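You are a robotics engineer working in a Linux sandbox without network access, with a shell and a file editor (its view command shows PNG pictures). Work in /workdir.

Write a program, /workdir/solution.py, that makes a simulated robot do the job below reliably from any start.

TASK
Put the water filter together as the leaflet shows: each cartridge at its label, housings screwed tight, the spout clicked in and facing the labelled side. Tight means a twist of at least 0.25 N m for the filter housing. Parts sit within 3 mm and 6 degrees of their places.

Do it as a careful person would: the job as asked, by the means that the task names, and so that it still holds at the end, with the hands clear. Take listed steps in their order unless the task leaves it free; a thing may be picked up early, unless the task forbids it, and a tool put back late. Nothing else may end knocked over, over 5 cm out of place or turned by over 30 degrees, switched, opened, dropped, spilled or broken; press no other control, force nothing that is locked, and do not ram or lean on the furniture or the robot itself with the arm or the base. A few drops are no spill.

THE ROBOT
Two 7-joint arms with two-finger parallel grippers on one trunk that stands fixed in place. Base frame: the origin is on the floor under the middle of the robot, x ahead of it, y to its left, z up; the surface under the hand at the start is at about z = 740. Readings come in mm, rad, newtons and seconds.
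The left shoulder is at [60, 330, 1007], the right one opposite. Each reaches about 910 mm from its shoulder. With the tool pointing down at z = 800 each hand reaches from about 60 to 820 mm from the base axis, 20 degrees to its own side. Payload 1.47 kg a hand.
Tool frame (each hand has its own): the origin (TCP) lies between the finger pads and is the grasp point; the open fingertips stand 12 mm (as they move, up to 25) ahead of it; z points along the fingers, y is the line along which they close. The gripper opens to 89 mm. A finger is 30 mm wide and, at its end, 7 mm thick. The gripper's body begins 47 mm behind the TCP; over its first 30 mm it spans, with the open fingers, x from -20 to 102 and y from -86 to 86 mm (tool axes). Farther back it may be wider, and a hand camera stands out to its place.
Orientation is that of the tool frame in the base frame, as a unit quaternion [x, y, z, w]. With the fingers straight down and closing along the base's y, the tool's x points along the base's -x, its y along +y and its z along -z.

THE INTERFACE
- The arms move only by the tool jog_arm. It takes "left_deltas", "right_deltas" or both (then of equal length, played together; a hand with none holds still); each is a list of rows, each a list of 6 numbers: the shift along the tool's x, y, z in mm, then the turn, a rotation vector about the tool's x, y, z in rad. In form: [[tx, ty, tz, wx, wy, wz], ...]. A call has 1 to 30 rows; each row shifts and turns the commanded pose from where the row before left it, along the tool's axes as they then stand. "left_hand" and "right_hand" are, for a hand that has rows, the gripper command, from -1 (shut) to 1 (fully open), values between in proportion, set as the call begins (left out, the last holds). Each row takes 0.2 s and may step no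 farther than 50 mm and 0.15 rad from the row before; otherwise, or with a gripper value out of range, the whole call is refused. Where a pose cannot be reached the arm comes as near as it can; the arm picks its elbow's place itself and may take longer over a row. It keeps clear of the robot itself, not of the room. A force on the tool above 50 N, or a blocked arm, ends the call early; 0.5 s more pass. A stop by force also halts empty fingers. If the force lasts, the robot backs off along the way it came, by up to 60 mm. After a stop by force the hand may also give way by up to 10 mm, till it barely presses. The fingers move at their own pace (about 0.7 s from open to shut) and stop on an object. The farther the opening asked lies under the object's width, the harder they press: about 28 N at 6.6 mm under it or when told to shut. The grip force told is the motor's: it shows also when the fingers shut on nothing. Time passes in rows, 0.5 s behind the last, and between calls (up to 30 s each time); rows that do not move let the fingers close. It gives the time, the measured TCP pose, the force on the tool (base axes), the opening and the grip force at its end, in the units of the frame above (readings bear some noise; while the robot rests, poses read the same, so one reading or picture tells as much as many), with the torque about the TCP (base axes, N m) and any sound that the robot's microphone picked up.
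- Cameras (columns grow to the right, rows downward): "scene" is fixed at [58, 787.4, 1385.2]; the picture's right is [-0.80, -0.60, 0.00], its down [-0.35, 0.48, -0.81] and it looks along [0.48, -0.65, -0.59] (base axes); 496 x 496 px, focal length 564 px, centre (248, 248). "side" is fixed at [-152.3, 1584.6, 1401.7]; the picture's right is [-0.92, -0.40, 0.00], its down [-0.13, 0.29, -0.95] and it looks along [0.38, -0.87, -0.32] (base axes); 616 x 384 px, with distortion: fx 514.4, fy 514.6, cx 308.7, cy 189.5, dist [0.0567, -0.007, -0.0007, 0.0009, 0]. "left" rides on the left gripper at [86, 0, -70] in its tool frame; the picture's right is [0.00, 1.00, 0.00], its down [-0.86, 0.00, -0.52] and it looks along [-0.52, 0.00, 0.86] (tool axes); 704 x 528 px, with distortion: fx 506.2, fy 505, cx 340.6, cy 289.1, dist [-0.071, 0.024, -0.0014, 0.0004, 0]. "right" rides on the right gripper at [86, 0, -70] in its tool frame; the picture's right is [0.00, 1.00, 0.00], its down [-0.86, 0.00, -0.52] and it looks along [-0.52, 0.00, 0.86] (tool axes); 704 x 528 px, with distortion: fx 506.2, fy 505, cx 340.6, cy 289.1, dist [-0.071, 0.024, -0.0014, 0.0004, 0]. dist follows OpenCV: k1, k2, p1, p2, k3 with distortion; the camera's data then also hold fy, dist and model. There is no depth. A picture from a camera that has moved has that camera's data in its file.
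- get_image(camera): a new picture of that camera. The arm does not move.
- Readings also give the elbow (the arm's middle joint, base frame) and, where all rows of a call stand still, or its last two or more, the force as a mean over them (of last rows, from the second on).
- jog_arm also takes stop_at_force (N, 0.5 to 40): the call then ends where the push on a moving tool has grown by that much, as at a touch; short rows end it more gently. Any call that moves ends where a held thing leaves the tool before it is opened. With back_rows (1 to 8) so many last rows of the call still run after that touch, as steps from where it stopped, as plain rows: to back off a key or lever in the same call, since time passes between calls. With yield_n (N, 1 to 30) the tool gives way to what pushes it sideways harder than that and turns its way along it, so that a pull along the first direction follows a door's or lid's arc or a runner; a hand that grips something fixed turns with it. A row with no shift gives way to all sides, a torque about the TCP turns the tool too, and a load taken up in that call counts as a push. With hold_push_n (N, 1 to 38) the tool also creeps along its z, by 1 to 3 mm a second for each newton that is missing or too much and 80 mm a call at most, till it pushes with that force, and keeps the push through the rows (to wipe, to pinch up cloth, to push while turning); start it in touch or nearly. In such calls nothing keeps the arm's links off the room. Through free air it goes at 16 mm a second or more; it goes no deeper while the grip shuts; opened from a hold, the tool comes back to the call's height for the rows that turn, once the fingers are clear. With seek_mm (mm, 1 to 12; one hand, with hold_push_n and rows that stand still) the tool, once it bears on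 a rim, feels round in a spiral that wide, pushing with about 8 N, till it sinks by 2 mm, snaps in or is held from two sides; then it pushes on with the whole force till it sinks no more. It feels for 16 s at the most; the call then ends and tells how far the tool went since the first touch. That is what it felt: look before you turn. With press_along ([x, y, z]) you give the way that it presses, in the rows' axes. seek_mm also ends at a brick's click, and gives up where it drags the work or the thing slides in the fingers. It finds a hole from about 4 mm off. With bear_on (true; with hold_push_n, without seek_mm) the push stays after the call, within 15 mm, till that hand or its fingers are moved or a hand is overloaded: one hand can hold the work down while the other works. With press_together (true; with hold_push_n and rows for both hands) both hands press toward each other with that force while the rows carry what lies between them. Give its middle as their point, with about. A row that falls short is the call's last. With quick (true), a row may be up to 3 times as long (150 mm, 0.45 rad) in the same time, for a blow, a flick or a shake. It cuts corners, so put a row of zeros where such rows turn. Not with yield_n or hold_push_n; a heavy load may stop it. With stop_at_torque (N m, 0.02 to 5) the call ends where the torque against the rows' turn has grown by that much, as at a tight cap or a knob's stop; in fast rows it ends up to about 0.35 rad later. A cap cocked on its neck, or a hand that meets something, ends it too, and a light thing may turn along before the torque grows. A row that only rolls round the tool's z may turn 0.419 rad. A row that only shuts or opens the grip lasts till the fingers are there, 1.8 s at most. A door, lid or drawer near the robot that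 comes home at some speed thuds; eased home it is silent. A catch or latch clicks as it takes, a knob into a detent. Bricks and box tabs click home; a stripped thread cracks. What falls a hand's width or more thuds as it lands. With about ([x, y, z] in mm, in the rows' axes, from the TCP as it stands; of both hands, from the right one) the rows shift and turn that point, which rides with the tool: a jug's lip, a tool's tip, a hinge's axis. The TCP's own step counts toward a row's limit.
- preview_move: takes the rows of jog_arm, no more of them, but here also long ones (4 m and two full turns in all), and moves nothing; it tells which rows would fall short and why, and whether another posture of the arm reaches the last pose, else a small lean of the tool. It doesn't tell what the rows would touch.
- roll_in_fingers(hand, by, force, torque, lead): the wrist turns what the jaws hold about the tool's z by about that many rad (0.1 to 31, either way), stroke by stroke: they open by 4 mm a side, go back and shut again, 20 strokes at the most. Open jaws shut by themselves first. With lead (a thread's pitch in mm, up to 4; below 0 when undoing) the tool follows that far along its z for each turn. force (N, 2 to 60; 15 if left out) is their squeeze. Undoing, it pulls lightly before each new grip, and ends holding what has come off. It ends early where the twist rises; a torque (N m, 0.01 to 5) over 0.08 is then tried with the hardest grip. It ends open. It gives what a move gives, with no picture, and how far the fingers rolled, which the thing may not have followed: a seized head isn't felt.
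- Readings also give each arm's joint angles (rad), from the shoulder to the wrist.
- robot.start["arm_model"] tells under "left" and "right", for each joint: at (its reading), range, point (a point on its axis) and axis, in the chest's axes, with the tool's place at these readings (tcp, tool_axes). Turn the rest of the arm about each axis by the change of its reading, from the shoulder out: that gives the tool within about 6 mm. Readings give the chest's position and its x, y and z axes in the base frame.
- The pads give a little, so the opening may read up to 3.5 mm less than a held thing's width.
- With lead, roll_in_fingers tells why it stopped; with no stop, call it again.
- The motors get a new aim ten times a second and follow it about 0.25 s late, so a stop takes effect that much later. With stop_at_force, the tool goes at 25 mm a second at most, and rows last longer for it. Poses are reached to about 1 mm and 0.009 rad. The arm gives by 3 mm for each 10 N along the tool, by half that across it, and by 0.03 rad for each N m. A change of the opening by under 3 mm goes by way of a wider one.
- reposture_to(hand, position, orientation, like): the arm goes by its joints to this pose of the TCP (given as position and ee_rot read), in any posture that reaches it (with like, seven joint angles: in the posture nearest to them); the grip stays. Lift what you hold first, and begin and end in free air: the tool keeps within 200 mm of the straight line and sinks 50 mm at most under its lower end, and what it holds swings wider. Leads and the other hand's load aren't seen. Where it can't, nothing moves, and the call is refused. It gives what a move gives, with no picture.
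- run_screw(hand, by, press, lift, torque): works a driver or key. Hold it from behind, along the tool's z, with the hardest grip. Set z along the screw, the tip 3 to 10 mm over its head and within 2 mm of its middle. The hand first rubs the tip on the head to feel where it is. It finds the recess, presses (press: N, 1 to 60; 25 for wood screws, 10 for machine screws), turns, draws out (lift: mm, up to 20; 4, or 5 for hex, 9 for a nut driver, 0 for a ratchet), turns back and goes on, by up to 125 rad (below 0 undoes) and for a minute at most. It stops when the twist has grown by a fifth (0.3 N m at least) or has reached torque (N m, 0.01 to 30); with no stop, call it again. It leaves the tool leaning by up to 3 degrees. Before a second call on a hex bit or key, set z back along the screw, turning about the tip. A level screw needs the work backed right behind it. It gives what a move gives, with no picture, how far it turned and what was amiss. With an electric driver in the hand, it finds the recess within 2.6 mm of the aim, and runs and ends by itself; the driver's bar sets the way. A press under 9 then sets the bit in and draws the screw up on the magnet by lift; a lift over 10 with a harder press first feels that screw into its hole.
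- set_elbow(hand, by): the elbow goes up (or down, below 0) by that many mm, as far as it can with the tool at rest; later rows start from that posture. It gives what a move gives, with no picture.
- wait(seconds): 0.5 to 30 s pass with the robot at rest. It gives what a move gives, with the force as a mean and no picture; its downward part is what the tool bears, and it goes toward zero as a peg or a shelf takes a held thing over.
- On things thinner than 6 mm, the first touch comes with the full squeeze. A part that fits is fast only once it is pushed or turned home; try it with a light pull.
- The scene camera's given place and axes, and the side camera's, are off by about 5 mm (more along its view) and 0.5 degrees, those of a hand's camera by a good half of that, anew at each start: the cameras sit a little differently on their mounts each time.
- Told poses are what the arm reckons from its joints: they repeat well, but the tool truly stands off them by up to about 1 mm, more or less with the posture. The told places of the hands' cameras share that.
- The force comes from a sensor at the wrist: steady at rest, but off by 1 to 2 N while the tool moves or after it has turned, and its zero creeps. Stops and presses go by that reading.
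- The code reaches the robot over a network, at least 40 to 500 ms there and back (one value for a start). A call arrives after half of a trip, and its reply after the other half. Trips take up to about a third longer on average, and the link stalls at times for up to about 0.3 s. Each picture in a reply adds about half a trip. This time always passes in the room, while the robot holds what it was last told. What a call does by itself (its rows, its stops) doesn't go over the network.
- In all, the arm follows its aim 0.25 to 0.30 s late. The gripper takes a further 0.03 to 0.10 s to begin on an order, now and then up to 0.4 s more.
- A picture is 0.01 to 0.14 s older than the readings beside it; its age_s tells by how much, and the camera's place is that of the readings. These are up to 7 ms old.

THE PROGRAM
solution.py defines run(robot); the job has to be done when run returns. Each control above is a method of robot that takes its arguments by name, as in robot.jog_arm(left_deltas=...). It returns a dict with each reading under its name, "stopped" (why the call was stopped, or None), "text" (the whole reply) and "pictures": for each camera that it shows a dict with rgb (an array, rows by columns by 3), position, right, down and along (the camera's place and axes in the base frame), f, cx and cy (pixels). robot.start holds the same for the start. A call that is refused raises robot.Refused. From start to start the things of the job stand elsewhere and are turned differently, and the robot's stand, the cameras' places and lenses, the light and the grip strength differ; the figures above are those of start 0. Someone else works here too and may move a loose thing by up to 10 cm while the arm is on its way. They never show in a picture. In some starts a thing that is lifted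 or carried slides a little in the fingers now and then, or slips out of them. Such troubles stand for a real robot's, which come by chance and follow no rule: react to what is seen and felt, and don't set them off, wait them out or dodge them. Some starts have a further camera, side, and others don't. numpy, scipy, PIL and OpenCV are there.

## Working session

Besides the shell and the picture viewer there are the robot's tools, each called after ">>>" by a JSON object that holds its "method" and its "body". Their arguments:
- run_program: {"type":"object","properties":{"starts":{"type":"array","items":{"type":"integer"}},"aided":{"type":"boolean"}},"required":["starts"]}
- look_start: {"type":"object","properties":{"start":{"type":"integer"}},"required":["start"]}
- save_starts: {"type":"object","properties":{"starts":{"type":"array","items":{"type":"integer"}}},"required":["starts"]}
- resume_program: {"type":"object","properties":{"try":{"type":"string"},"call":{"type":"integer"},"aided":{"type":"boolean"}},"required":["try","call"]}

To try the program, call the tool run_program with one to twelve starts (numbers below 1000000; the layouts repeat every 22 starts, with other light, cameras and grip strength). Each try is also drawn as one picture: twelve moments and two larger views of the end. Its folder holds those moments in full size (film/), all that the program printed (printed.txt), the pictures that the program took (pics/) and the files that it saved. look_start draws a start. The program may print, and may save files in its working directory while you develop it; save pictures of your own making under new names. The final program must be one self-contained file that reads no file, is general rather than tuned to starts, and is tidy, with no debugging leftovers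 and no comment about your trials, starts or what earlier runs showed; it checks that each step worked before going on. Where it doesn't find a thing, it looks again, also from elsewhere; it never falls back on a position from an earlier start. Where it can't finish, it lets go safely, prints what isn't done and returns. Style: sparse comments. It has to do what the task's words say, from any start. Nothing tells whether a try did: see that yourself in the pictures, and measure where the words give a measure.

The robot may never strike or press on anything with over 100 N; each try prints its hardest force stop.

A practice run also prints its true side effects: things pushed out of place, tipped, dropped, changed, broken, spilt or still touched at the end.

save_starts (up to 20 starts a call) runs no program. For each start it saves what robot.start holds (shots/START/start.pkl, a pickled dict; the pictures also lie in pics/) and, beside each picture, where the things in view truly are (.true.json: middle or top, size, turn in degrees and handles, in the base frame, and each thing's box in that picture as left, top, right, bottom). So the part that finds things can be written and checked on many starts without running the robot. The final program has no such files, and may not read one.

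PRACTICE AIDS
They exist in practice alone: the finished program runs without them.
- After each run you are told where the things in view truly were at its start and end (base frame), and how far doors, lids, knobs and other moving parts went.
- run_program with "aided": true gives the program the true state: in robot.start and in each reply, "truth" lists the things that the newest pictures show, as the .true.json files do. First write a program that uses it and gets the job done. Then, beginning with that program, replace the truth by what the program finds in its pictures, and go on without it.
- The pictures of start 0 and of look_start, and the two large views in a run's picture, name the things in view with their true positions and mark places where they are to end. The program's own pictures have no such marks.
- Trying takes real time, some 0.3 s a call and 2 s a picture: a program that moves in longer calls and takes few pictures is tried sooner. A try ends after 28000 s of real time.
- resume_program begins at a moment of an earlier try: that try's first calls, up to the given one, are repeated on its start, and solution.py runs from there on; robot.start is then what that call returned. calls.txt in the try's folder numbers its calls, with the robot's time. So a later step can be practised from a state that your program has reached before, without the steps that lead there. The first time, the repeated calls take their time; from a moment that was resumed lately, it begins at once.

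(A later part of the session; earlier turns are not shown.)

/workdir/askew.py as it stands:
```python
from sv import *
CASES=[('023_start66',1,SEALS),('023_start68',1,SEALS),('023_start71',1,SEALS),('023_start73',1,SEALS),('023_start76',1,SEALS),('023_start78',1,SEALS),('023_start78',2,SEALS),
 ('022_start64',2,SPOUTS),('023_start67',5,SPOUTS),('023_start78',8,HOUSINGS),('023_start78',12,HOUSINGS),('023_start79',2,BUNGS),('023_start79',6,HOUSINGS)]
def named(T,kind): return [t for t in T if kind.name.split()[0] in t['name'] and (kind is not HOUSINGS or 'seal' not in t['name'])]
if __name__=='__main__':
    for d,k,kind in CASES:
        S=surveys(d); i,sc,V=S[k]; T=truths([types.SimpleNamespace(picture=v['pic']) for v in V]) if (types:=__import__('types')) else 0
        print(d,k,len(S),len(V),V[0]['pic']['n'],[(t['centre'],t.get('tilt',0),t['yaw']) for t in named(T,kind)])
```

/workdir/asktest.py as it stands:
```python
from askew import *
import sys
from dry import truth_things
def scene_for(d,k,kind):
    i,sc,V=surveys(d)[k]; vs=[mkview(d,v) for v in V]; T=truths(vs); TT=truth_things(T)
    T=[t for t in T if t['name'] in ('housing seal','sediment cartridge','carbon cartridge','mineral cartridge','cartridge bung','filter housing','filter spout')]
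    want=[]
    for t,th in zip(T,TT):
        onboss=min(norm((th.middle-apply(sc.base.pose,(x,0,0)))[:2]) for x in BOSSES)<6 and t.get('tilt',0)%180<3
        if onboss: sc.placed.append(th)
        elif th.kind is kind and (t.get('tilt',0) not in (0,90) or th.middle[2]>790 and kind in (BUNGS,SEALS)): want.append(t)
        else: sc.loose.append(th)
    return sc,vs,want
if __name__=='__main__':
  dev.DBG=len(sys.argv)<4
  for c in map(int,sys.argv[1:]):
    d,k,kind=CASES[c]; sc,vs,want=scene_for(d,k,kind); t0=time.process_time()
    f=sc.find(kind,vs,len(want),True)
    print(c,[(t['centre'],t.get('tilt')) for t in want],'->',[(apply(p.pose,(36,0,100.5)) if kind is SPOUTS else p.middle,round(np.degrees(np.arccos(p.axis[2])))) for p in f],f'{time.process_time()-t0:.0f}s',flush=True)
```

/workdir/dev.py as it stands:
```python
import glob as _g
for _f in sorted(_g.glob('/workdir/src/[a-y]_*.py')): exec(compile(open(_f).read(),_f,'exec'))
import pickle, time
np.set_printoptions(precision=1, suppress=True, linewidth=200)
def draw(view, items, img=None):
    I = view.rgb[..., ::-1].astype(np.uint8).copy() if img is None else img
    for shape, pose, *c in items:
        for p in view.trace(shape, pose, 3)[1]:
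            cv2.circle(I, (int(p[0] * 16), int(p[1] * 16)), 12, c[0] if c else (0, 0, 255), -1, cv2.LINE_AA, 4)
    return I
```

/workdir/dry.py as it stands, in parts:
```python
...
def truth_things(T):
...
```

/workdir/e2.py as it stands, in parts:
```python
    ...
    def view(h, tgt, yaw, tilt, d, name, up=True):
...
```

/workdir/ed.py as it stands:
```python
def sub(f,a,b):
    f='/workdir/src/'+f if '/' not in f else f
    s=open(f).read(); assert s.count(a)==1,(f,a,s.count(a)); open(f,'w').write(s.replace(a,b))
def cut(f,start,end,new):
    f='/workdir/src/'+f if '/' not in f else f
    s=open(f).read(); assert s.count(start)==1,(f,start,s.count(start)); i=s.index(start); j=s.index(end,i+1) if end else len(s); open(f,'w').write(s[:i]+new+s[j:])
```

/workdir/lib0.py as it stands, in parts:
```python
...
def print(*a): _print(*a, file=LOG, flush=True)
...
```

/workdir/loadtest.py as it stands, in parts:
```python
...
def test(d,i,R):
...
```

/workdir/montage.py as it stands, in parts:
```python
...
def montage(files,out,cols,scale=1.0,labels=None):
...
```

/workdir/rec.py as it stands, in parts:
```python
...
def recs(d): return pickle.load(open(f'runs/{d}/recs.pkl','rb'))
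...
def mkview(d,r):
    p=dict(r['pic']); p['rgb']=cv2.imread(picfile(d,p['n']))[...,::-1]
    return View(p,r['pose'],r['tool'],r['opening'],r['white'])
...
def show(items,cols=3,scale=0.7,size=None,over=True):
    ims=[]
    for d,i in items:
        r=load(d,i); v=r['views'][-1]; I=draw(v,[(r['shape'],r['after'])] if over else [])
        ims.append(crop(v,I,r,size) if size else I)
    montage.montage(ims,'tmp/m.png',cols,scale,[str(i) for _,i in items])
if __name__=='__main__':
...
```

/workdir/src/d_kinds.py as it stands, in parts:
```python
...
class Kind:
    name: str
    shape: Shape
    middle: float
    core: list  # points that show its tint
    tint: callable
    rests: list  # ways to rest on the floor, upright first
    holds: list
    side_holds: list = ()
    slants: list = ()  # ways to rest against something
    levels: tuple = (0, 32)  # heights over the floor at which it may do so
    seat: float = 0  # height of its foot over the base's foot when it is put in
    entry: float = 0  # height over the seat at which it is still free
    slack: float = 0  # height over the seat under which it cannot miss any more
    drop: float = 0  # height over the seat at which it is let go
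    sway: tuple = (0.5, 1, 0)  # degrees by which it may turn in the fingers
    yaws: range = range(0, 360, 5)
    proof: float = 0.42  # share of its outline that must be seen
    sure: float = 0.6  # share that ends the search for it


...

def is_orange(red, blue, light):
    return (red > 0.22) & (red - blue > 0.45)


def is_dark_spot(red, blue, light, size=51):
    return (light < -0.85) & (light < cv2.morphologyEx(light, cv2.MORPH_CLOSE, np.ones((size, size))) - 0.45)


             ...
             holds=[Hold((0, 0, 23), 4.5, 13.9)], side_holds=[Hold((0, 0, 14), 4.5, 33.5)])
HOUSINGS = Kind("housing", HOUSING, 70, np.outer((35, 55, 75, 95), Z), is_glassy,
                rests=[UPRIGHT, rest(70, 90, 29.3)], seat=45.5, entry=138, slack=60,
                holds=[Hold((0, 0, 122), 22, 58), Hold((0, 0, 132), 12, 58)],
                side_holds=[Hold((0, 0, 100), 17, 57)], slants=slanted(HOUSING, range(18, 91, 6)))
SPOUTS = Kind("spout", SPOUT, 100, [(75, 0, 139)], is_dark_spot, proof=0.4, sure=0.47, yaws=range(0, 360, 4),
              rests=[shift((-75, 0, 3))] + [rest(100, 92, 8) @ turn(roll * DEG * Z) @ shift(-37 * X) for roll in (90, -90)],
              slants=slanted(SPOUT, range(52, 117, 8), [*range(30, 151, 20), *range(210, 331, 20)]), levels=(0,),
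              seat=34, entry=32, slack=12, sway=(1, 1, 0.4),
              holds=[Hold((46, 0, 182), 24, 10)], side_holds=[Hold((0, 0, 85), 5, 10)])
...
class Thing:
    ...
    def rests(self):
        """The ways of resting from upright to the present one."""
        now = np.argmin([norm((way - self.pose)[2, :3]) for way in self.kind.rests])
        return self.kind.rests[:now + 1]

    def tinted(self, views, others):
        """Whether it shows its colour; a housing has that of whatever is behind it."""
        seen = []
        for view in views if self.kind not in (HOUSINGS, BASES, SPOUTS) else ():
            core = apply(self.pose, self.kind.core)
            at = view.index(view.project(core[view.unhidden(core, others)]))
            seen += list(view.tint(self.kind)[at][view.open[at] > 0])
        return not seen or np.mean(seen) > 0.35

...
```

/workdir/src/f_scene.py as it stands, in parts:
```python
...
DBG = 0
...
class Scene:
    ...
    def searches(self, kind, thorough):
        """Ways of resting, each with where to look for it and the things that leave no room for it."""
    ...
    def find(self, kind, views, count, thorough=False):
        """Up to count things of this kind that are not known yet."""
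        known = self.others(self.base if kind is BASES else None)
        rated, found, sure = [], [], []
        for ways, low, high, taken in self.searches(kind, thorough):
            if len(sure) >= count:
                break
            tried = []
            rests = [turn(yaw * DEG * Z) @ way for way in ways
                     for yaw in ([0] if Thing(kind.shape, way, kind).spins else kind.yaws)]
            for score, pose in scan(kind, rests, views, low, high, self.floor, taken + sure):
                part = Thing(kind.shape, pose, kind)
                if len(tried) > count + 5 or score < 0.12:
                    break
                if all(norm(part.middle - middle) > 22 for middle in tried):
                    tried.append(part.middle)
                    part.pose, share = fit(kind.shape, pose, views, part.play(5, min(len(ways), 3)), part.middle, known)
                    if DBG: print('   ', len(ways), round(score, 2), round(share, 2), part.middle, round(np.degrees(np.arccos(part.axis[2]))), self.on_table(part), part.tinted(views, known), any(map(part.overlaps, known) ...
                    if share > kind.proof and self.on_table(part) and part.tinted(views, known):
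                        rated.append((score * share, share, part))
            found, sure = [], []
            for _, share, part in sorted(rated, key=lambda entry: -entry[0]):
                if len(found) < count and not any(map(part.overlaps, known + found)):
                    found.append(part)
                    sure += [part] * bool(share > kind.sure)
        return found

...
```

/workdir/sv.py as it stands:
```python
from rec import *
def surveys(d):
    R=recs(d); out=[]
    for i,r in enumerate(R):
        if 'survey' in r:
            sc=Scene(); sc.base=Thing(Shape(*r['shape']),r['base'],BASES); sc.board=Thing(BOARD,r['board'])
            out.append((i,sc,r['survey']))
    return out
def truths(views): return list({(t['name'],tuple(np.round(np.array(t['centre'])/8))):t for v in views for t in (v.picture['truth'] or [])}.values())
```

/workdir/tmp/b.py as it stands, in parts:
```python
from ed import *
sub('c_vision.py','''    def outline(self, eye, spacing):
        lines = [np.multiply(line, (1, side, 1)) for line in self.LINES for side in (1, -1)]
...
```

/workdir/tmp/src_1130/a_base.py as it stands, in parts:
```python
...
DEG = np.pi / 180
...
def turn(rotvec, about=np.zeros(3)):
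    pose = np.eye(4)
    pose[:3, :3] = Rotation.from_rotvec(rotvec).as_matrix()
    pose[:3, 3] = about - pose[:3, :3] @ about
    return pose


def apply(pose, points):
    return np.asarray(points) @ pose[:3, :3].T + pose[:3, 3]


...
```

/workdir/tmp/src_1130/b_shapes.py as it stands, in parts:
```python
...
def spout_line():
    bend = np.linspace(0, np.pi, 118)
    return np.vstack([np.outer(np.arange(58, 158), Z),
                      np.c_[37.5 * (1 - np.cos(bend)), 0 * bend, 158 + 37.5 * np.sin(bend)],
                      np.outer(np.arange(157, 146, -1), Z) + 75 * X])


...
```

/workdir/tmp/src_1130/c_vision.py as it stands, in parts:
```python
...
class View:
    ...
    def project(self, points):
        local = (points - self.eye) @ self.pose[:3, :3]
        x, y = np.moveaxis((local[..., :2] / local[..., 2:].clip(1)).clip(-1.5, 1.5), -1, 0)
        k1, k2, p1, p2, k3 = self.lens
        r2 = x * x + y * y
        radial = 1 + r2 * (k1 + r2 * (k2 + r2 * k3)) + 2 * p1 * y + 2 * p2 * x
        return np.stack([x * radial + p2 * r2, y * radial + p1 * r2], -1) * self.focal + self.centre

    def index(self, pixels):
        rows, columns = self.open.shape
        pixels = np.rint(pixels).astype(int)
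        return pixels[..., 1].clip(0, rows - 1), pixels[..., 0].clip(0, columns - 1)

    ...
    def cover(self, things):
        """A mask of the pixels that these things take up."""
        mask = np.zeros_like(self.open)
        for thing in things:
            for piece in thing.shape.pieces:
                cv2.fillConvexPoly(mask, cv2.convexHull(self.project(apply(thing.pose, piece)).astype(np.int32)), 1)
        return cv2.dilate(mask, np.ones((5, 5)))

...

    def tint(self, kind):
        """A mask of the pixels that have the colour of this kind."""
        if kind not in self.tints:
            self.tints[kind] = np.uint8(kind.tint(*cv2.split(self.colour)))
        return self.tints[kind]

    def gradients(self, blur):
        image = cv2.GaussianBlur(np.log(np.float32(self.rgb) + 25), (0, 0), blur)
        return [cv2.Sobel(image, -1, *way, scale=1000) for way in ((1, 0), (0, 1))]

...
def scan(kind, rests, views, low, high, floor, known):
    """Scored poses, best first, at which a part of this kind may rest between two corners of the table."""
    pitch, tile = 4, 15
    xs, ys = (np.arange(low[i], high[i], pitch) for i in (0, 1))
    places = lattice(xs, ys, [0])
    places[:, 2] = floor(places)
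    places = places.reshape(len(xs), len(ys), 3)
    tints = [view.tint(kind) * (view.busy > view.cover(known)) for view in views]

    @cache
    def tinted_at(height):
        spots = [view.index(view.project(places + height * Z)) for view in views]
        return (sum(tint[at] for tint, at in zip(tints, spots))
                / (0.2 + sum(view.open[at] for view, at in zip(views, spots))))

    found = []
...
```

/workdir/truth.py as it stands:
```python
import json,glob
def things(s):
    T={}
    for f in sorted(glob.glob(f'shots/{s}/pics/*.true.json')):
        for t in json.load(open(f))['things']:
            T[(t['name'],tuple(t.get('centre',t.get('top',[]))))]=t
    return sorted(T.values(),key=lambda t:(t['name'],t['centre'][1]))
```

```bash
cd /workdir && cat tmp/o1.txt tmp/o2.txt | awk '!/^    / || $3>0.3' | head -120
```

```text
    1 0.4 0.77 [719.1 112.1 758.4] 1 True True True 5
    1 0.4 0.84 [719.4  12.1 758.3] 0 True True True 5
    1 0.4 0.69 [719.  115.6 751.1] 1 True True True 6
    1 0.37 0.64 [719.3  14.2 750.2] 2 True True True 6
    9 0.53 0.58 [608.1 230.8 766.3] 43 True True True 16
    9 0.41 0.56 [534.9 134.5 774.8] 63 True True False 17
    9 0.39 0.43 [637.4 218.4 772.4] 61 True True True 17
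    9 0.37 0.46 [537.2  57.6 772.2] 63 True False True 18
    9 0.36 0.49 [704.6 106.2 771.1] 54 True True True 19
    9 0.34 0.44 [621.9 240.9 754.7] 9 True True True 19
    9 0.34 0.39 [604.9 207.5 775.5] 69 True True True 20
    9 0.88 0.79 [605.8 228.2 793.8] 26 True True False 31
    9 0.39 0.35 [594.5 209.8 805.6] 72 True True False 32
    9 0.27 0.33 [628.5 232.1 805.8] 73 True False False 32
    9 0.24 0.36 [597.7  11.  803.4] 64 True False True 33
    9 0.24 0.32 [579.8 -22.8 801.3] 44 True False False 34
    9 0.21 0.34 [595.3 249.8 801. ] 52 True False False 35
0 [([607.0, 228.0, 795.0], 25)] -> [(array([605.8, 228.2, 793.8]), 26)] 34s
    1 0.76 0.76 [698.7 125.9 757.4] 5 True True False 39
    1 0.44 0.75 [717.6  11.8 757.7] 1 True True True 39
    1 0.38 0.68 [717.7 -88.3 758. ] 1 True True True 40
1 [([700.0, 125.0, 756.0], 12)] -> [(array([698.7, 125.9, 757.4]), 5)] 5s
    1 0.53 0.77 [719.8 -34.6 757.6] 1 True True True 6
    1 0.43 0.78 [723.8 -34.8 749.9] 3 True True True 7
    9 0.6 0.59 [644.6  80.8 772.7] 70 True True False 14
    9 0.43 0.5 [538.6  91.6 774.2] 71 True True False 14
    9 0.37 0.53 [616.6  76.3 777.7] 71 True True True 15
    9 0.37 0.55 [536.8   4.5 772. ] 63 True False False 15
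    9 0.33 0.46 [640.6  83.4 756. ] 9 True True True 15
    9 0.28 0.44 [594.6 179.4 768.2] 37 True True True 16
    9 0.28 0.35 [667.   70.7 766.7] 48 True True False 16
    9 0.81 0.94 [629.4  80.9 791.7] 33 True True False 21
    9 0.42 0.66 [595.4 177.5 783. ] 6 True True False 21
    9 0.32 0.39 [602.8  80.1 809.3] 74 True True True 22
    9 0.25 0.33 [642.8  61.1 809. ] 73 True False False 23
    9 0.23 0.31 [595.2  61.1 805.5] 69 True True False 24
2 [([628.0, 80.0, 792.0], 33)] -> [(array([629.4,  80.9, 791.7]), 33)] 23s
    1 0.48 0.99 [718.7 -33.3 757.9] 1 True True True 28
    1 0.46 0.94 [718.5  66.3 758. ] 1 True True True 29
    1 0.47 0.84 [722.2 -33.6 751.1] 5 True True True 29
    1 0.41 0.85 [722.2  67.9 750.4] 4 True True True 30
    9 0.52 0.65 [601.7  81.9 771.2] 54 True True True 38
    9 0.41 0.49 [539.5 -11.  771.3] 70 True True False 39
    9 0.37 0.69 [710.5 -31.  774.4] 53 True True True 39
    9 0.37 0.58 [536.8 -90.3 770.5] 63 True False False 40
    9 0.32 0.4 [702.8  70.  774.3] 73 True True True 41
    9 0.28 0.32 [580.4  73.4 773.1] 62 True True True 41
    9 0.74 0.95 [595.   79.6 792.6] 22 True True False 49
    9 0.36 0.36 [582.8  74.5 807.5] 71 True True False 50
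3 [([594.0, 78.0, 795.0], 25)] -> [(array([595. ,  79.6, 792.6]), 22)] 28s
    6 0.43 0.37 [569.2 -18.4 763.9] 155 True True True 6
    6 0.21 0.31 [586.1 -10.1 762. ] 52 True True True 7
    6 0.68 0.76 [566.1 -14.4 793.9] 52 True True False 8
11 [([565.0, -15.0, 796.0], 50)] -> [(array([566.1, -14.4, 793.9]), 52)] 6s
    1 0.37 0.38 [667.2 129.8 851. ] 1 True True False 34
    1 0.37 0.48 [550.8 705.4 842.9] 1 True True False 34
    1 0.35 0.48 [815.8 123.5 851. ] 1 False True False 34
    1 0.32 0.35 [816.4 149.6 851. ] 1 False True False 35
    1 0.32 0.49 [835.3 290.3 851.1] 1 False True False 35
    1 0.31 0.42 [795.3 139.4 851.1] 1 False True False 36
    1 0.3 0.42 [793.6 200.9 851.1] 1 False True False 37
7 [([595.0, -100.0, 762.0], 77)] -> [(array([546.2, 669.7, 843.6]), 1)] 36s
```

```bash
cd /workdir && kill -- -$(cat /tmp/bash_jobs.1000/740bf03b10d9/pid); cat > tmp/a.py <<'EOF'
from askew import *
import glob
from dry import truth_things
ims=[]
for f in sorted(glob.glob('runs/0[12]*/recs.pkl')):
    d=f.split('/')[1]
    if d[:3] not in ('014','019','020','022','023'): continue
    try: i,sc,V=surveys(d)[0]; vs=[mkview(d,v) for v in V]
    except Exception as e: print(d,'skip'); continue
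    H=[t for t in truth_things(truths(vs)) if t.kind is HOUSINGS]
    vals=[[] for h in H]; bg=[]
    for j,v in enumerate(vs):
        r,b,l=cv2.split(v.colour); c=cv2.blur(b-r,(9,9)); th=cv2.morphologyEx(c,cv2.MORPH_TOPHAT,np.ones((151,151)))
        for h,val in zip(H,vals):
            at=v.index(v.project(apply(h.pose,HOUSINGS.core))); val+=list(th[at][v.open[at]>0])
        bg.append(th[(v.open>v.cover(H))][::50])
        if j==6 and len(ims)<24 and d[:3]>'019': ims+=[v.rgb[...,::-1].copy(),cv2.cvtColor(np.uint8((th>0.12)*255),cv2.COLOR_GRAY2BGR)]
    bg=np.concatenate(bg)
    print(d,[f"{np.percentile(val,30):.2f}/{np.median(val):.2f}{'' if h.upright else '~'}" for h,val in zip(H,vals)],'bg',[(bg>t).mean().round(2).item() for t in (0.08,0.12,0.16)],flush=True)
montage.montage(ims,'tmp/m.png',6,0.35)
EOF
./py tmp/a.py
```

```text
014_start2 ['0.07/0.09', '0.04/0.10', '0.06/0.10'] bg [0.15, 0.09, 0.07]
014_start3 ['0.08/0.11', '0.09/0.11', '0.08/0.10'] bg [0.17, 0.1, 0.08]
014_start8 ['0.08/0.09', '0.11/0.14', '0.07/0.09'] bg [0.12, 0.08, 0.06]
019_start24 ['0.07/0.09', '0.04/0.10', '0.04/0.09'] bg [0.13, 0.09, 0.07]
019_start28 ['0.08/0.09', '0.09/0.11', '0.07/0.12'] bg [0.12, 0.08, 0.06]
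019_start35 ['0.07/0.09', '0.10/0.10', '0.07/0.09'] bg [0.12, 0.07, 0.04]
019_start36 ['0.16/0.17~', '0.05/0.09', '0.06/0.11'] bg [0.22, 0.13, 0.08]
019_start41 ['0.07/0.09', '0.11/0.11', '0.05/0.09'] bg [0.12, 0.08, 0.06]
019_start43 ['0.09/0.10', '0.12/0.13', '0.09/0.10'] bg [0.13, 0.08, 0.06]
020_start45 ['0.14/0.15~', '0.10/0.12', '0.05/0.08'] bg [0.15, 0.08, 0.07]
020_start49 ['0.06/0.07', '0.12/0.13', '0.10/0.11'] bg [0.11, 0.07, 0.05]
020_start52 ['0.09/0.10', '0.09/0.11', '0.05/0.09'] bg [0.12, 0.08, 0.06]
020_start54 ['0.16/0.16~', '0.08/0.11', '0.03/0.09'] bg [0.11, 0.07, 0.05]
020_start56 ['0.14/0.14~', '0.05/0.07', '0.09/0.09'] bg [0.11, 0.07, 0.05]
020_start59 ['0.19/0.21~', '0.14/0.17', '0.07/0.13'] bg [0.17, 0.1, 0.07]
022_start60 ['0.09/0.10', '0.11/0.13', '0.05/0.09'] bg [0.12, 0.09, 0.07]
022_start61 ['0.08/0.11', '0.07/0.11', '0.07/0.10'] bg [0.16, 0.11, 0.07]
022_start62 ['0.07/0.11', '0.10/0.10', '0.08/0.09'] bg [0.14, 0.09, 0.07]
022_start64 ['0.06/0.06', '0.08/0.10', '0.05/0.09'] bg [0.11, 0.07, 0.05]
022_start69 ['0.10/0.12', '0.12/0.12', '0.11/0.12'] bg [0.17, 0.1, 0.08]
022_start70 ['0.04/0.06', '0.05/0.07', '0.05/0.08'] bg [0.14, 0.1, 0.08]
022_start75 ['0.09/0.12', '0.14/0.16', '0.10/0.11'] bg [0.21, 0.11, 0.08]
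022_start77 ['0.09/0.10', '0.11/0.11', '0.10/0.11'] bg [0.14, 0.08, 0.06]
023_start66 ['0.15/0.16~', '0.12/0.12', '0.10/0.11'] bg [0.18, 0.1, 0.08]
023_start67 ['0.15/0.16~', '0.10/0.11', '0.06/0.08'] bg [0.11, 0.07, 0.05]
023_start68 ['0.10/0.12', '0.07/0.12', '0.09/0.11'] bg [0.16, 0.09, 0.07]
023_start71 ['0.06/0.06', '0.10/0.13', '0.08/0.11'] bg [0.12, 0.07, 0.05]
023_start73 ['0.04/0.04', '0.10/0.10', '0.06/0.09'] bg [0.12, 0.08, 0.06]
023_start76 ['0.14/0.15~', '0.09/0.11', '0.05/0.08'] bg [0.1, 0.06, 0.04]
023_start78 ['0.13/0.14~', '0.04/0.06', '0.08/0.09'] bg [0.11, 0.07, 0.05]
023_start79 ['0.08/0.10', '0.12/0.12', '0.08/0.10'] bg [0.15, 0.08, 0.06]
```

View /workdir/tmp/m.png

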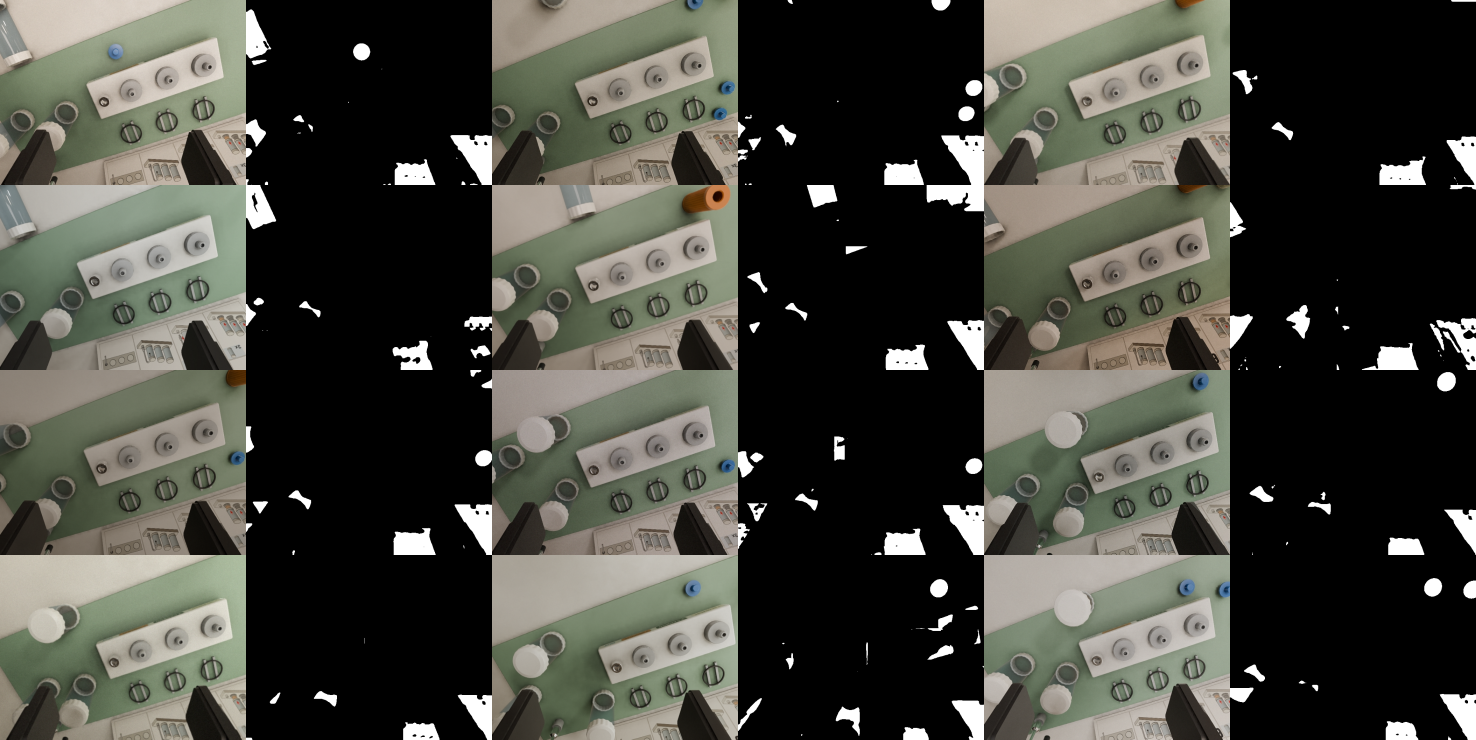

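```bash
cd /workdir && pkill -f asktest; cat > tmp/ed1.py <<'EOF'
from ed import *
sub('d_kinds.py','''    side_holds: list = ()
''','''    side_holds: list = ()
    side_tint: callable = None
''')
sub('d_kinds.py','''def is_orange(red''','''def is_bluish_patch(red, blue, light):
    return cv2.morphologyEx(cv2.blur(blue - red, (9, 9)), cv2.MORPH_TOPHAT, np.ones((151, 151))) > 0.08


def is_orange(red''')
sub('d_kinds.py','''Z), is_glassy,
''','''Z), is_glassy, side_tint=is_bluish_patch,
''')
cut('c_vision.py','    def tint(self, kind):','    def gradients','''    def tint(self, test):
        """A mask of the pixels whose colour passes the test."""
        if test not in self.tints:
            self.tints[test] = np.uint8(test(*cv2.split(self.colour)))
        return self.tints[test]

''')
sub('c_vision.py','''    tints = [view.tint(kind) *''','''    test = kind.tint if rests[0][2, 2] > 0.99 else kind.side_tint or kind.tint
    tints = [view.tint(test) *''')
sub('d_kinds.py','view.tint(self.kind)[at]','view.tint(self.kind.tint)[at]')
sub('f_scene.py','''            if len(sure) >= count:
                break
''','''            if len(sure) >= count and not DBG:
                break
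''')
sub('f_scene.py','taken + sure):','taken + sure * (not DBG)):')
EOF
./py tmp/ed1.py; sed -i "s/('023_start79',6,HOUSINGS)\]/('023_start79',6,HOUSINGS),('022_start70',2,HOUSINGS),('023_start67',3,HOUSINGS)]/" askew.py; sed -i "s/(t.get('tilt',0) not in (0,90) or/(t.get('tilt',0) not in (0,90) or t.get('tilt',0)==90 and th.middle[2]>774 or/" asktest.py
(timeout 500 ./py -u asktest.py 13 14 9 1) > tmp/o1.txt 2>&1 & timeout 550 ./py -u asktest.py 7 > tmp/o2.txt 2>&1; wait; cat tmp/o1.txt tmp/o2.txt | awk '!/^    / || $3>0.3'
```

```text
13 [([489.0, -130.0, 777.0], 90)] -> [(array([ 490. , -130.2,  776.5]), 91)] 23s
14 [([572.0, -189.0, 778.0], 90)] -> [(array([ 571.1, -187.3,  777.6]), 89)] 36s
    1 0.37 0.38 [667.2 129.8 851. ] 1 True True False 24
    1 0.37 0.48 [550.8 705.4 842.9] 1 True True False 24
    1 0.35 0.48 [815.8 123.5 851. ] 1 False True False 24
    1 0.32 0.35 [816.4 149.6 851. ] 1 False True False 25
    1 0.32 0.49 [835.3 290.3 851.1] 1 False True False 25
    1 0.31 0.42 [795.3 139.4 851.1] 1 False True False 26
    1 0.3 0.42 [793.6 200.9 851.1] 1 False True False 26
    1 0.56 0.43 [624.8 -86.4 756.1] 91 True True True 38
    1 0.33 0.31 [ 630.2 -108.1  755.5] 93 True True True 39
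    1 0.3 0.34 [622.7 -71.2 756. ] 93 True True True 42
```

```bash
cd /workdir && ps aux | grep python | grep -v grep | cut -c1-150; cat > tmp/a.py <<'EOF'
from asktest import *
import cProfile,pstats
for c in 9,7:
    d,k,kind=CASES[c]; sc,vs,want=scene_for(d,k,kind)
    S=list(sc.searches(kind,True)); ways,low,high,taken=S[len(kind.rests)]
    rests=[turn(y*DEG*Z)@ways[len(ways)*2//3] for y in kind.yaws]
    scan(kind,rests[:1],vs,low,high,sc.floor,taken)
    pr=cProfile.Profile(); pr.enable(); f=scan(kind,rests,vs,low,high,sc.floor,taken); pr.disable()
    print(len(rests),len(f),low,high); pstats.Stats(pr).sort_stats('cumtime').print_stats(8)
    ims=[cv2.addWeighted(v.rgb[...,::-1].copy(),0.7,cv2.cvtColor(v.tint(kind.side_tint or kind.tint)*(v.busy>v.cover(taken))*np.uint8(255),cv2.COLOR_GRAY2BGR)*np.uint8((0,0,1)),0.6,0) for v in vs]
    montage.montage(ims,f'tmp/m{c}.png',5,0.4)
montage.montage(['tmp/m9.png','tmp/m7.png'],'tmp/m.png',1)
EOF
./py tmp/a.py | grep -v "^$" | cut -c1-140
```

```text
72 2687 [ 414.2 -220.1  649.3] [ 769.8  349.1 1051. ]
         9147899 function calls in 35.571 seconds
   Ordered by: cumulative time
   List reduced from 143 to 8 due to restriction <8>
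   ncalls  tottime  percall  cumtime  percall filename:lineno(function)
        1    6.908    6.908   35.571   35.571 /workdir/src/c_vision.py:232(scan)
    11318    0.425    0.000   14.614    0.001 /workdir/src/c_vision.py:90(trace)
    61814    8.983    0.000   12.576    0.000 /workdir/src/c_vision.py:70(project)
    11318    2.083    0.000   10.788    0.001 /workdir/src/b_shapes.py:23(outline)
    67908    0.900    0.000    3.846    0.000 /workdir/src/b_shapes.py:27(add_line)
   267992    0.243    0.000    2.631    0.000 {method 'clip' of 'numpy.ndarray' objects}
90 1325 [ 386.4 -201.1  618.1] [ 803.2  428.4 1085.1]
         6650635 function calls in 17.655 seconds
   Ordered by: cumulative time
   List reduced from 152 to 8 due to restriction <8>
   ncalls  tottime  percall  cumtime  percall filename:lineno(function)
        1    1.718    1.718   17.655   17.655 /workdir/src/c_vision.py:232(scan)
     6847    0.271    0.000   11.415    0.002 /workdir/src/c_vision.py:90(trace)
     6847    1.550    0.000    9.110    0.001 /workdir/src/b_shapes.py:23(outline)
    34521    2.658    0.000    4.264    0.000 /workdir/src/c_vision.py:70(project)
    41082    0.531    0.000    2.295    0.000 /workdir/src/b_shapes.py:27(add_line)
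     6847    0.923    0.000    1.935    0.000 /workdir/src/b_shapes.py:59(hides)
   102705    0.481    0.000    1.509    0.000 /workdir/src/a_base.py:23(unit)
```

View /workdir/tmp/m.png

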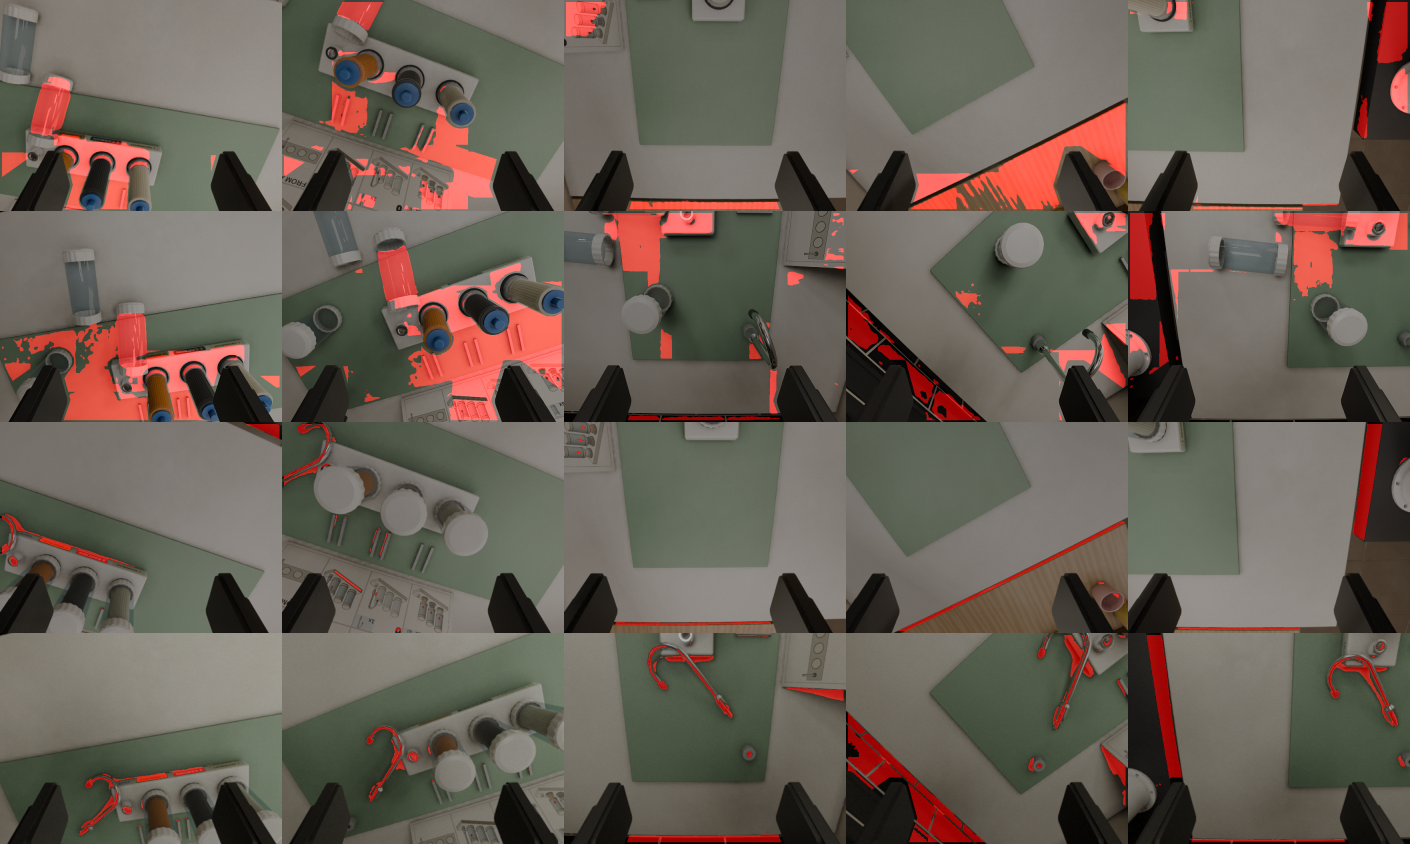

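```bash
cd /workdir && cat > tmp/a.py <<'EOF'
from askew import *
import glob
from dry import truth_things
ims=[]
core=np.vstack([np.outer((12,37),Z),spout_line()[12::26],[(75,0,139)]*3]); print(len(core))
def blu(r,b,l):
    c=np.uint8((200*cv2.blur(b-r,(9,9))+128).clip(0,255)); return (np.float32(c)-cv2.medianBlur(c,201))/200
for f in sorted(glob.glob('runs/0[12]*/recs.pkl')):
    d=f.split('/')[1]
    if d[:3] not in ('014','019','020','022','023'): continue
    try: i,sc,V=surveys(d)[0]; vs=[mkview(d,v) for v in V]
    except Exception as e: print(d,'skip'); continue
    TT=truth_things(truths(vs)); H=[t for t in TT if t.kind is HOUSINGS and not t.upright]; S=[t for t in TT if t.kind is SPOUTS][0]
    vals=[[] for h in H]; bg=[]; num=den=0
    for j,v in enumerate(vs):
        col=cv2.split(v.colour); th=blu(*col)
        for h,val in zip(H,vals):
            at=v.index(v.project(apply(h.pose,HOUSINGS.core))); val+=list(th[at][v.open[at]>0])
        bg.append(th[(v.open>v.cover(H))][::50])
        at=v.index(v.project(apply(S.pose,core))); num=num+cv2.dilate(np.uint8(is_dark_spot(*col)),np.ones((9,9)))[at]*v.open[at]; den=den+v.open[at]
    bg=np.concatenate(bg); t=num/(den+0.2)
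    print(d,[f"{np.percentile(val,30):.2f}/{np.median(val):.2f}" for h,val in zip(H,vals)],'bg',[(bg>t).mean().round(2).item() for t in (0.08,0.12)],'spout',t.mean().round(2),''.join(str(int(x*10)) for x in t),flush=True)
for c in 9,13,14:
    d,k,kind=CASES[c]; i,sc,V=surveys(d)[k]; vs=[mkview(d,v) for v in V]
    ims+=[cv2.addWeighted(v.rgb[...,::-1].copy(),0.7,cv2.cvtColor((blu(*cv2.split(v.colour))>0.08)*np.uint8(255),cv2.COLOR_GRAY2BGR)*np.uint8((0,0,1)),0.6,0) for v in vs[5:]]
montage.montage(ims,'tmp/m.png',5,0.4)
EOF
./py tmp/a.py
```

```text
14
014_start2 [] bg [0.02, 0.01] spout 0.57 09000889990999
014_start3 [] bg [0.02, 0.01] spout 0.33 06000088440444
014_start8 [] bg [0.02, 0.01] spout 0.34 04000488800444
019_start24 [] bg [0.02, 0.01] spout 0.61 09400889990999
019_start28 [] bg [0.01, 0.01] spout 0.48 09404088990444
019_start35 [] bg [0.02, 0.01] spout 0.42 09000089990444
019_start36 ['0.10/0.12'] bg [0.02, 0.01] spout 0.6 09904888990666
019_start41 [] bg [0.02, 0.01] spout 0.47 09400888490444
019_start43 [] bg [0.02, 0.01] spout 0.37 03049088004444
020_start45 ['0.11/0.12'] bg [0.02, 0.01] spout 0.53 09004888890666
020_start49 [] bg [0.02, 0.01] spout 0.67 09409888990999
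020_start52 [] bg [0.02, 0.01] spout 0.28 04000088400444
020_start54 ['0.15/0.15'] bg [0.02, 0.01] spout 0.51 09000089990999
020_start56 ['0.11/0.13'] bg [0.02, 0.01] spout 0.41 09000088990444
020_start59 ['0.15/0.16'] bg [0.02, 0.02] spout 0.54 09400888990666
022_start60 [] bg [0.02, 0.02] spout 0.45 09000088990666
022_start61 [] bg [0.02, 0.01] spout 0.48 09000088940999
022_start62 [] bg [0.02, 0.02] spout 0.29 06000088400444
022_start64 [] bg [0.02, 0.01] spout 0.56 04049888800999
022_start69 [] bg [0.02, 0.01] spout 0.37 03000088400999
022_start70 [] bg [0.02, 0.01] spout 0.36 03000888440444
022_start75 [] bg [0.02, 0.01] spout 0.44 04404488800666
022_start77 [] bg [0.02, 0.01] spout 0.45 09000089900999
023_start66 ['0.12/0.13'] bg [0.02, 0.01] spout 0.4 03000088440999
023_start67 ['0.12/0.14'] bg [0.02, 0.01] spout 0.41 09000088890444
023_start68 [] bg [0.02, 0.01] spout 0.41 04004889440444
023_start71 [] bg [0.02, 0.02] spout 0.57 09009088990999
023_start73 [] bg [0.02, 0.01] spout 0.51 09004889990444
023_start76 ['0.12/0.14'] bg [0.01, 0.01] spout 0.41 04000889940444
023_start78 ['0.12/0.12'] bg [0.01, 0.01] spout 0.41 04000488890444
023_start79 [] bg [0.02, 0.01] spout 0.71 09449989990999
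```

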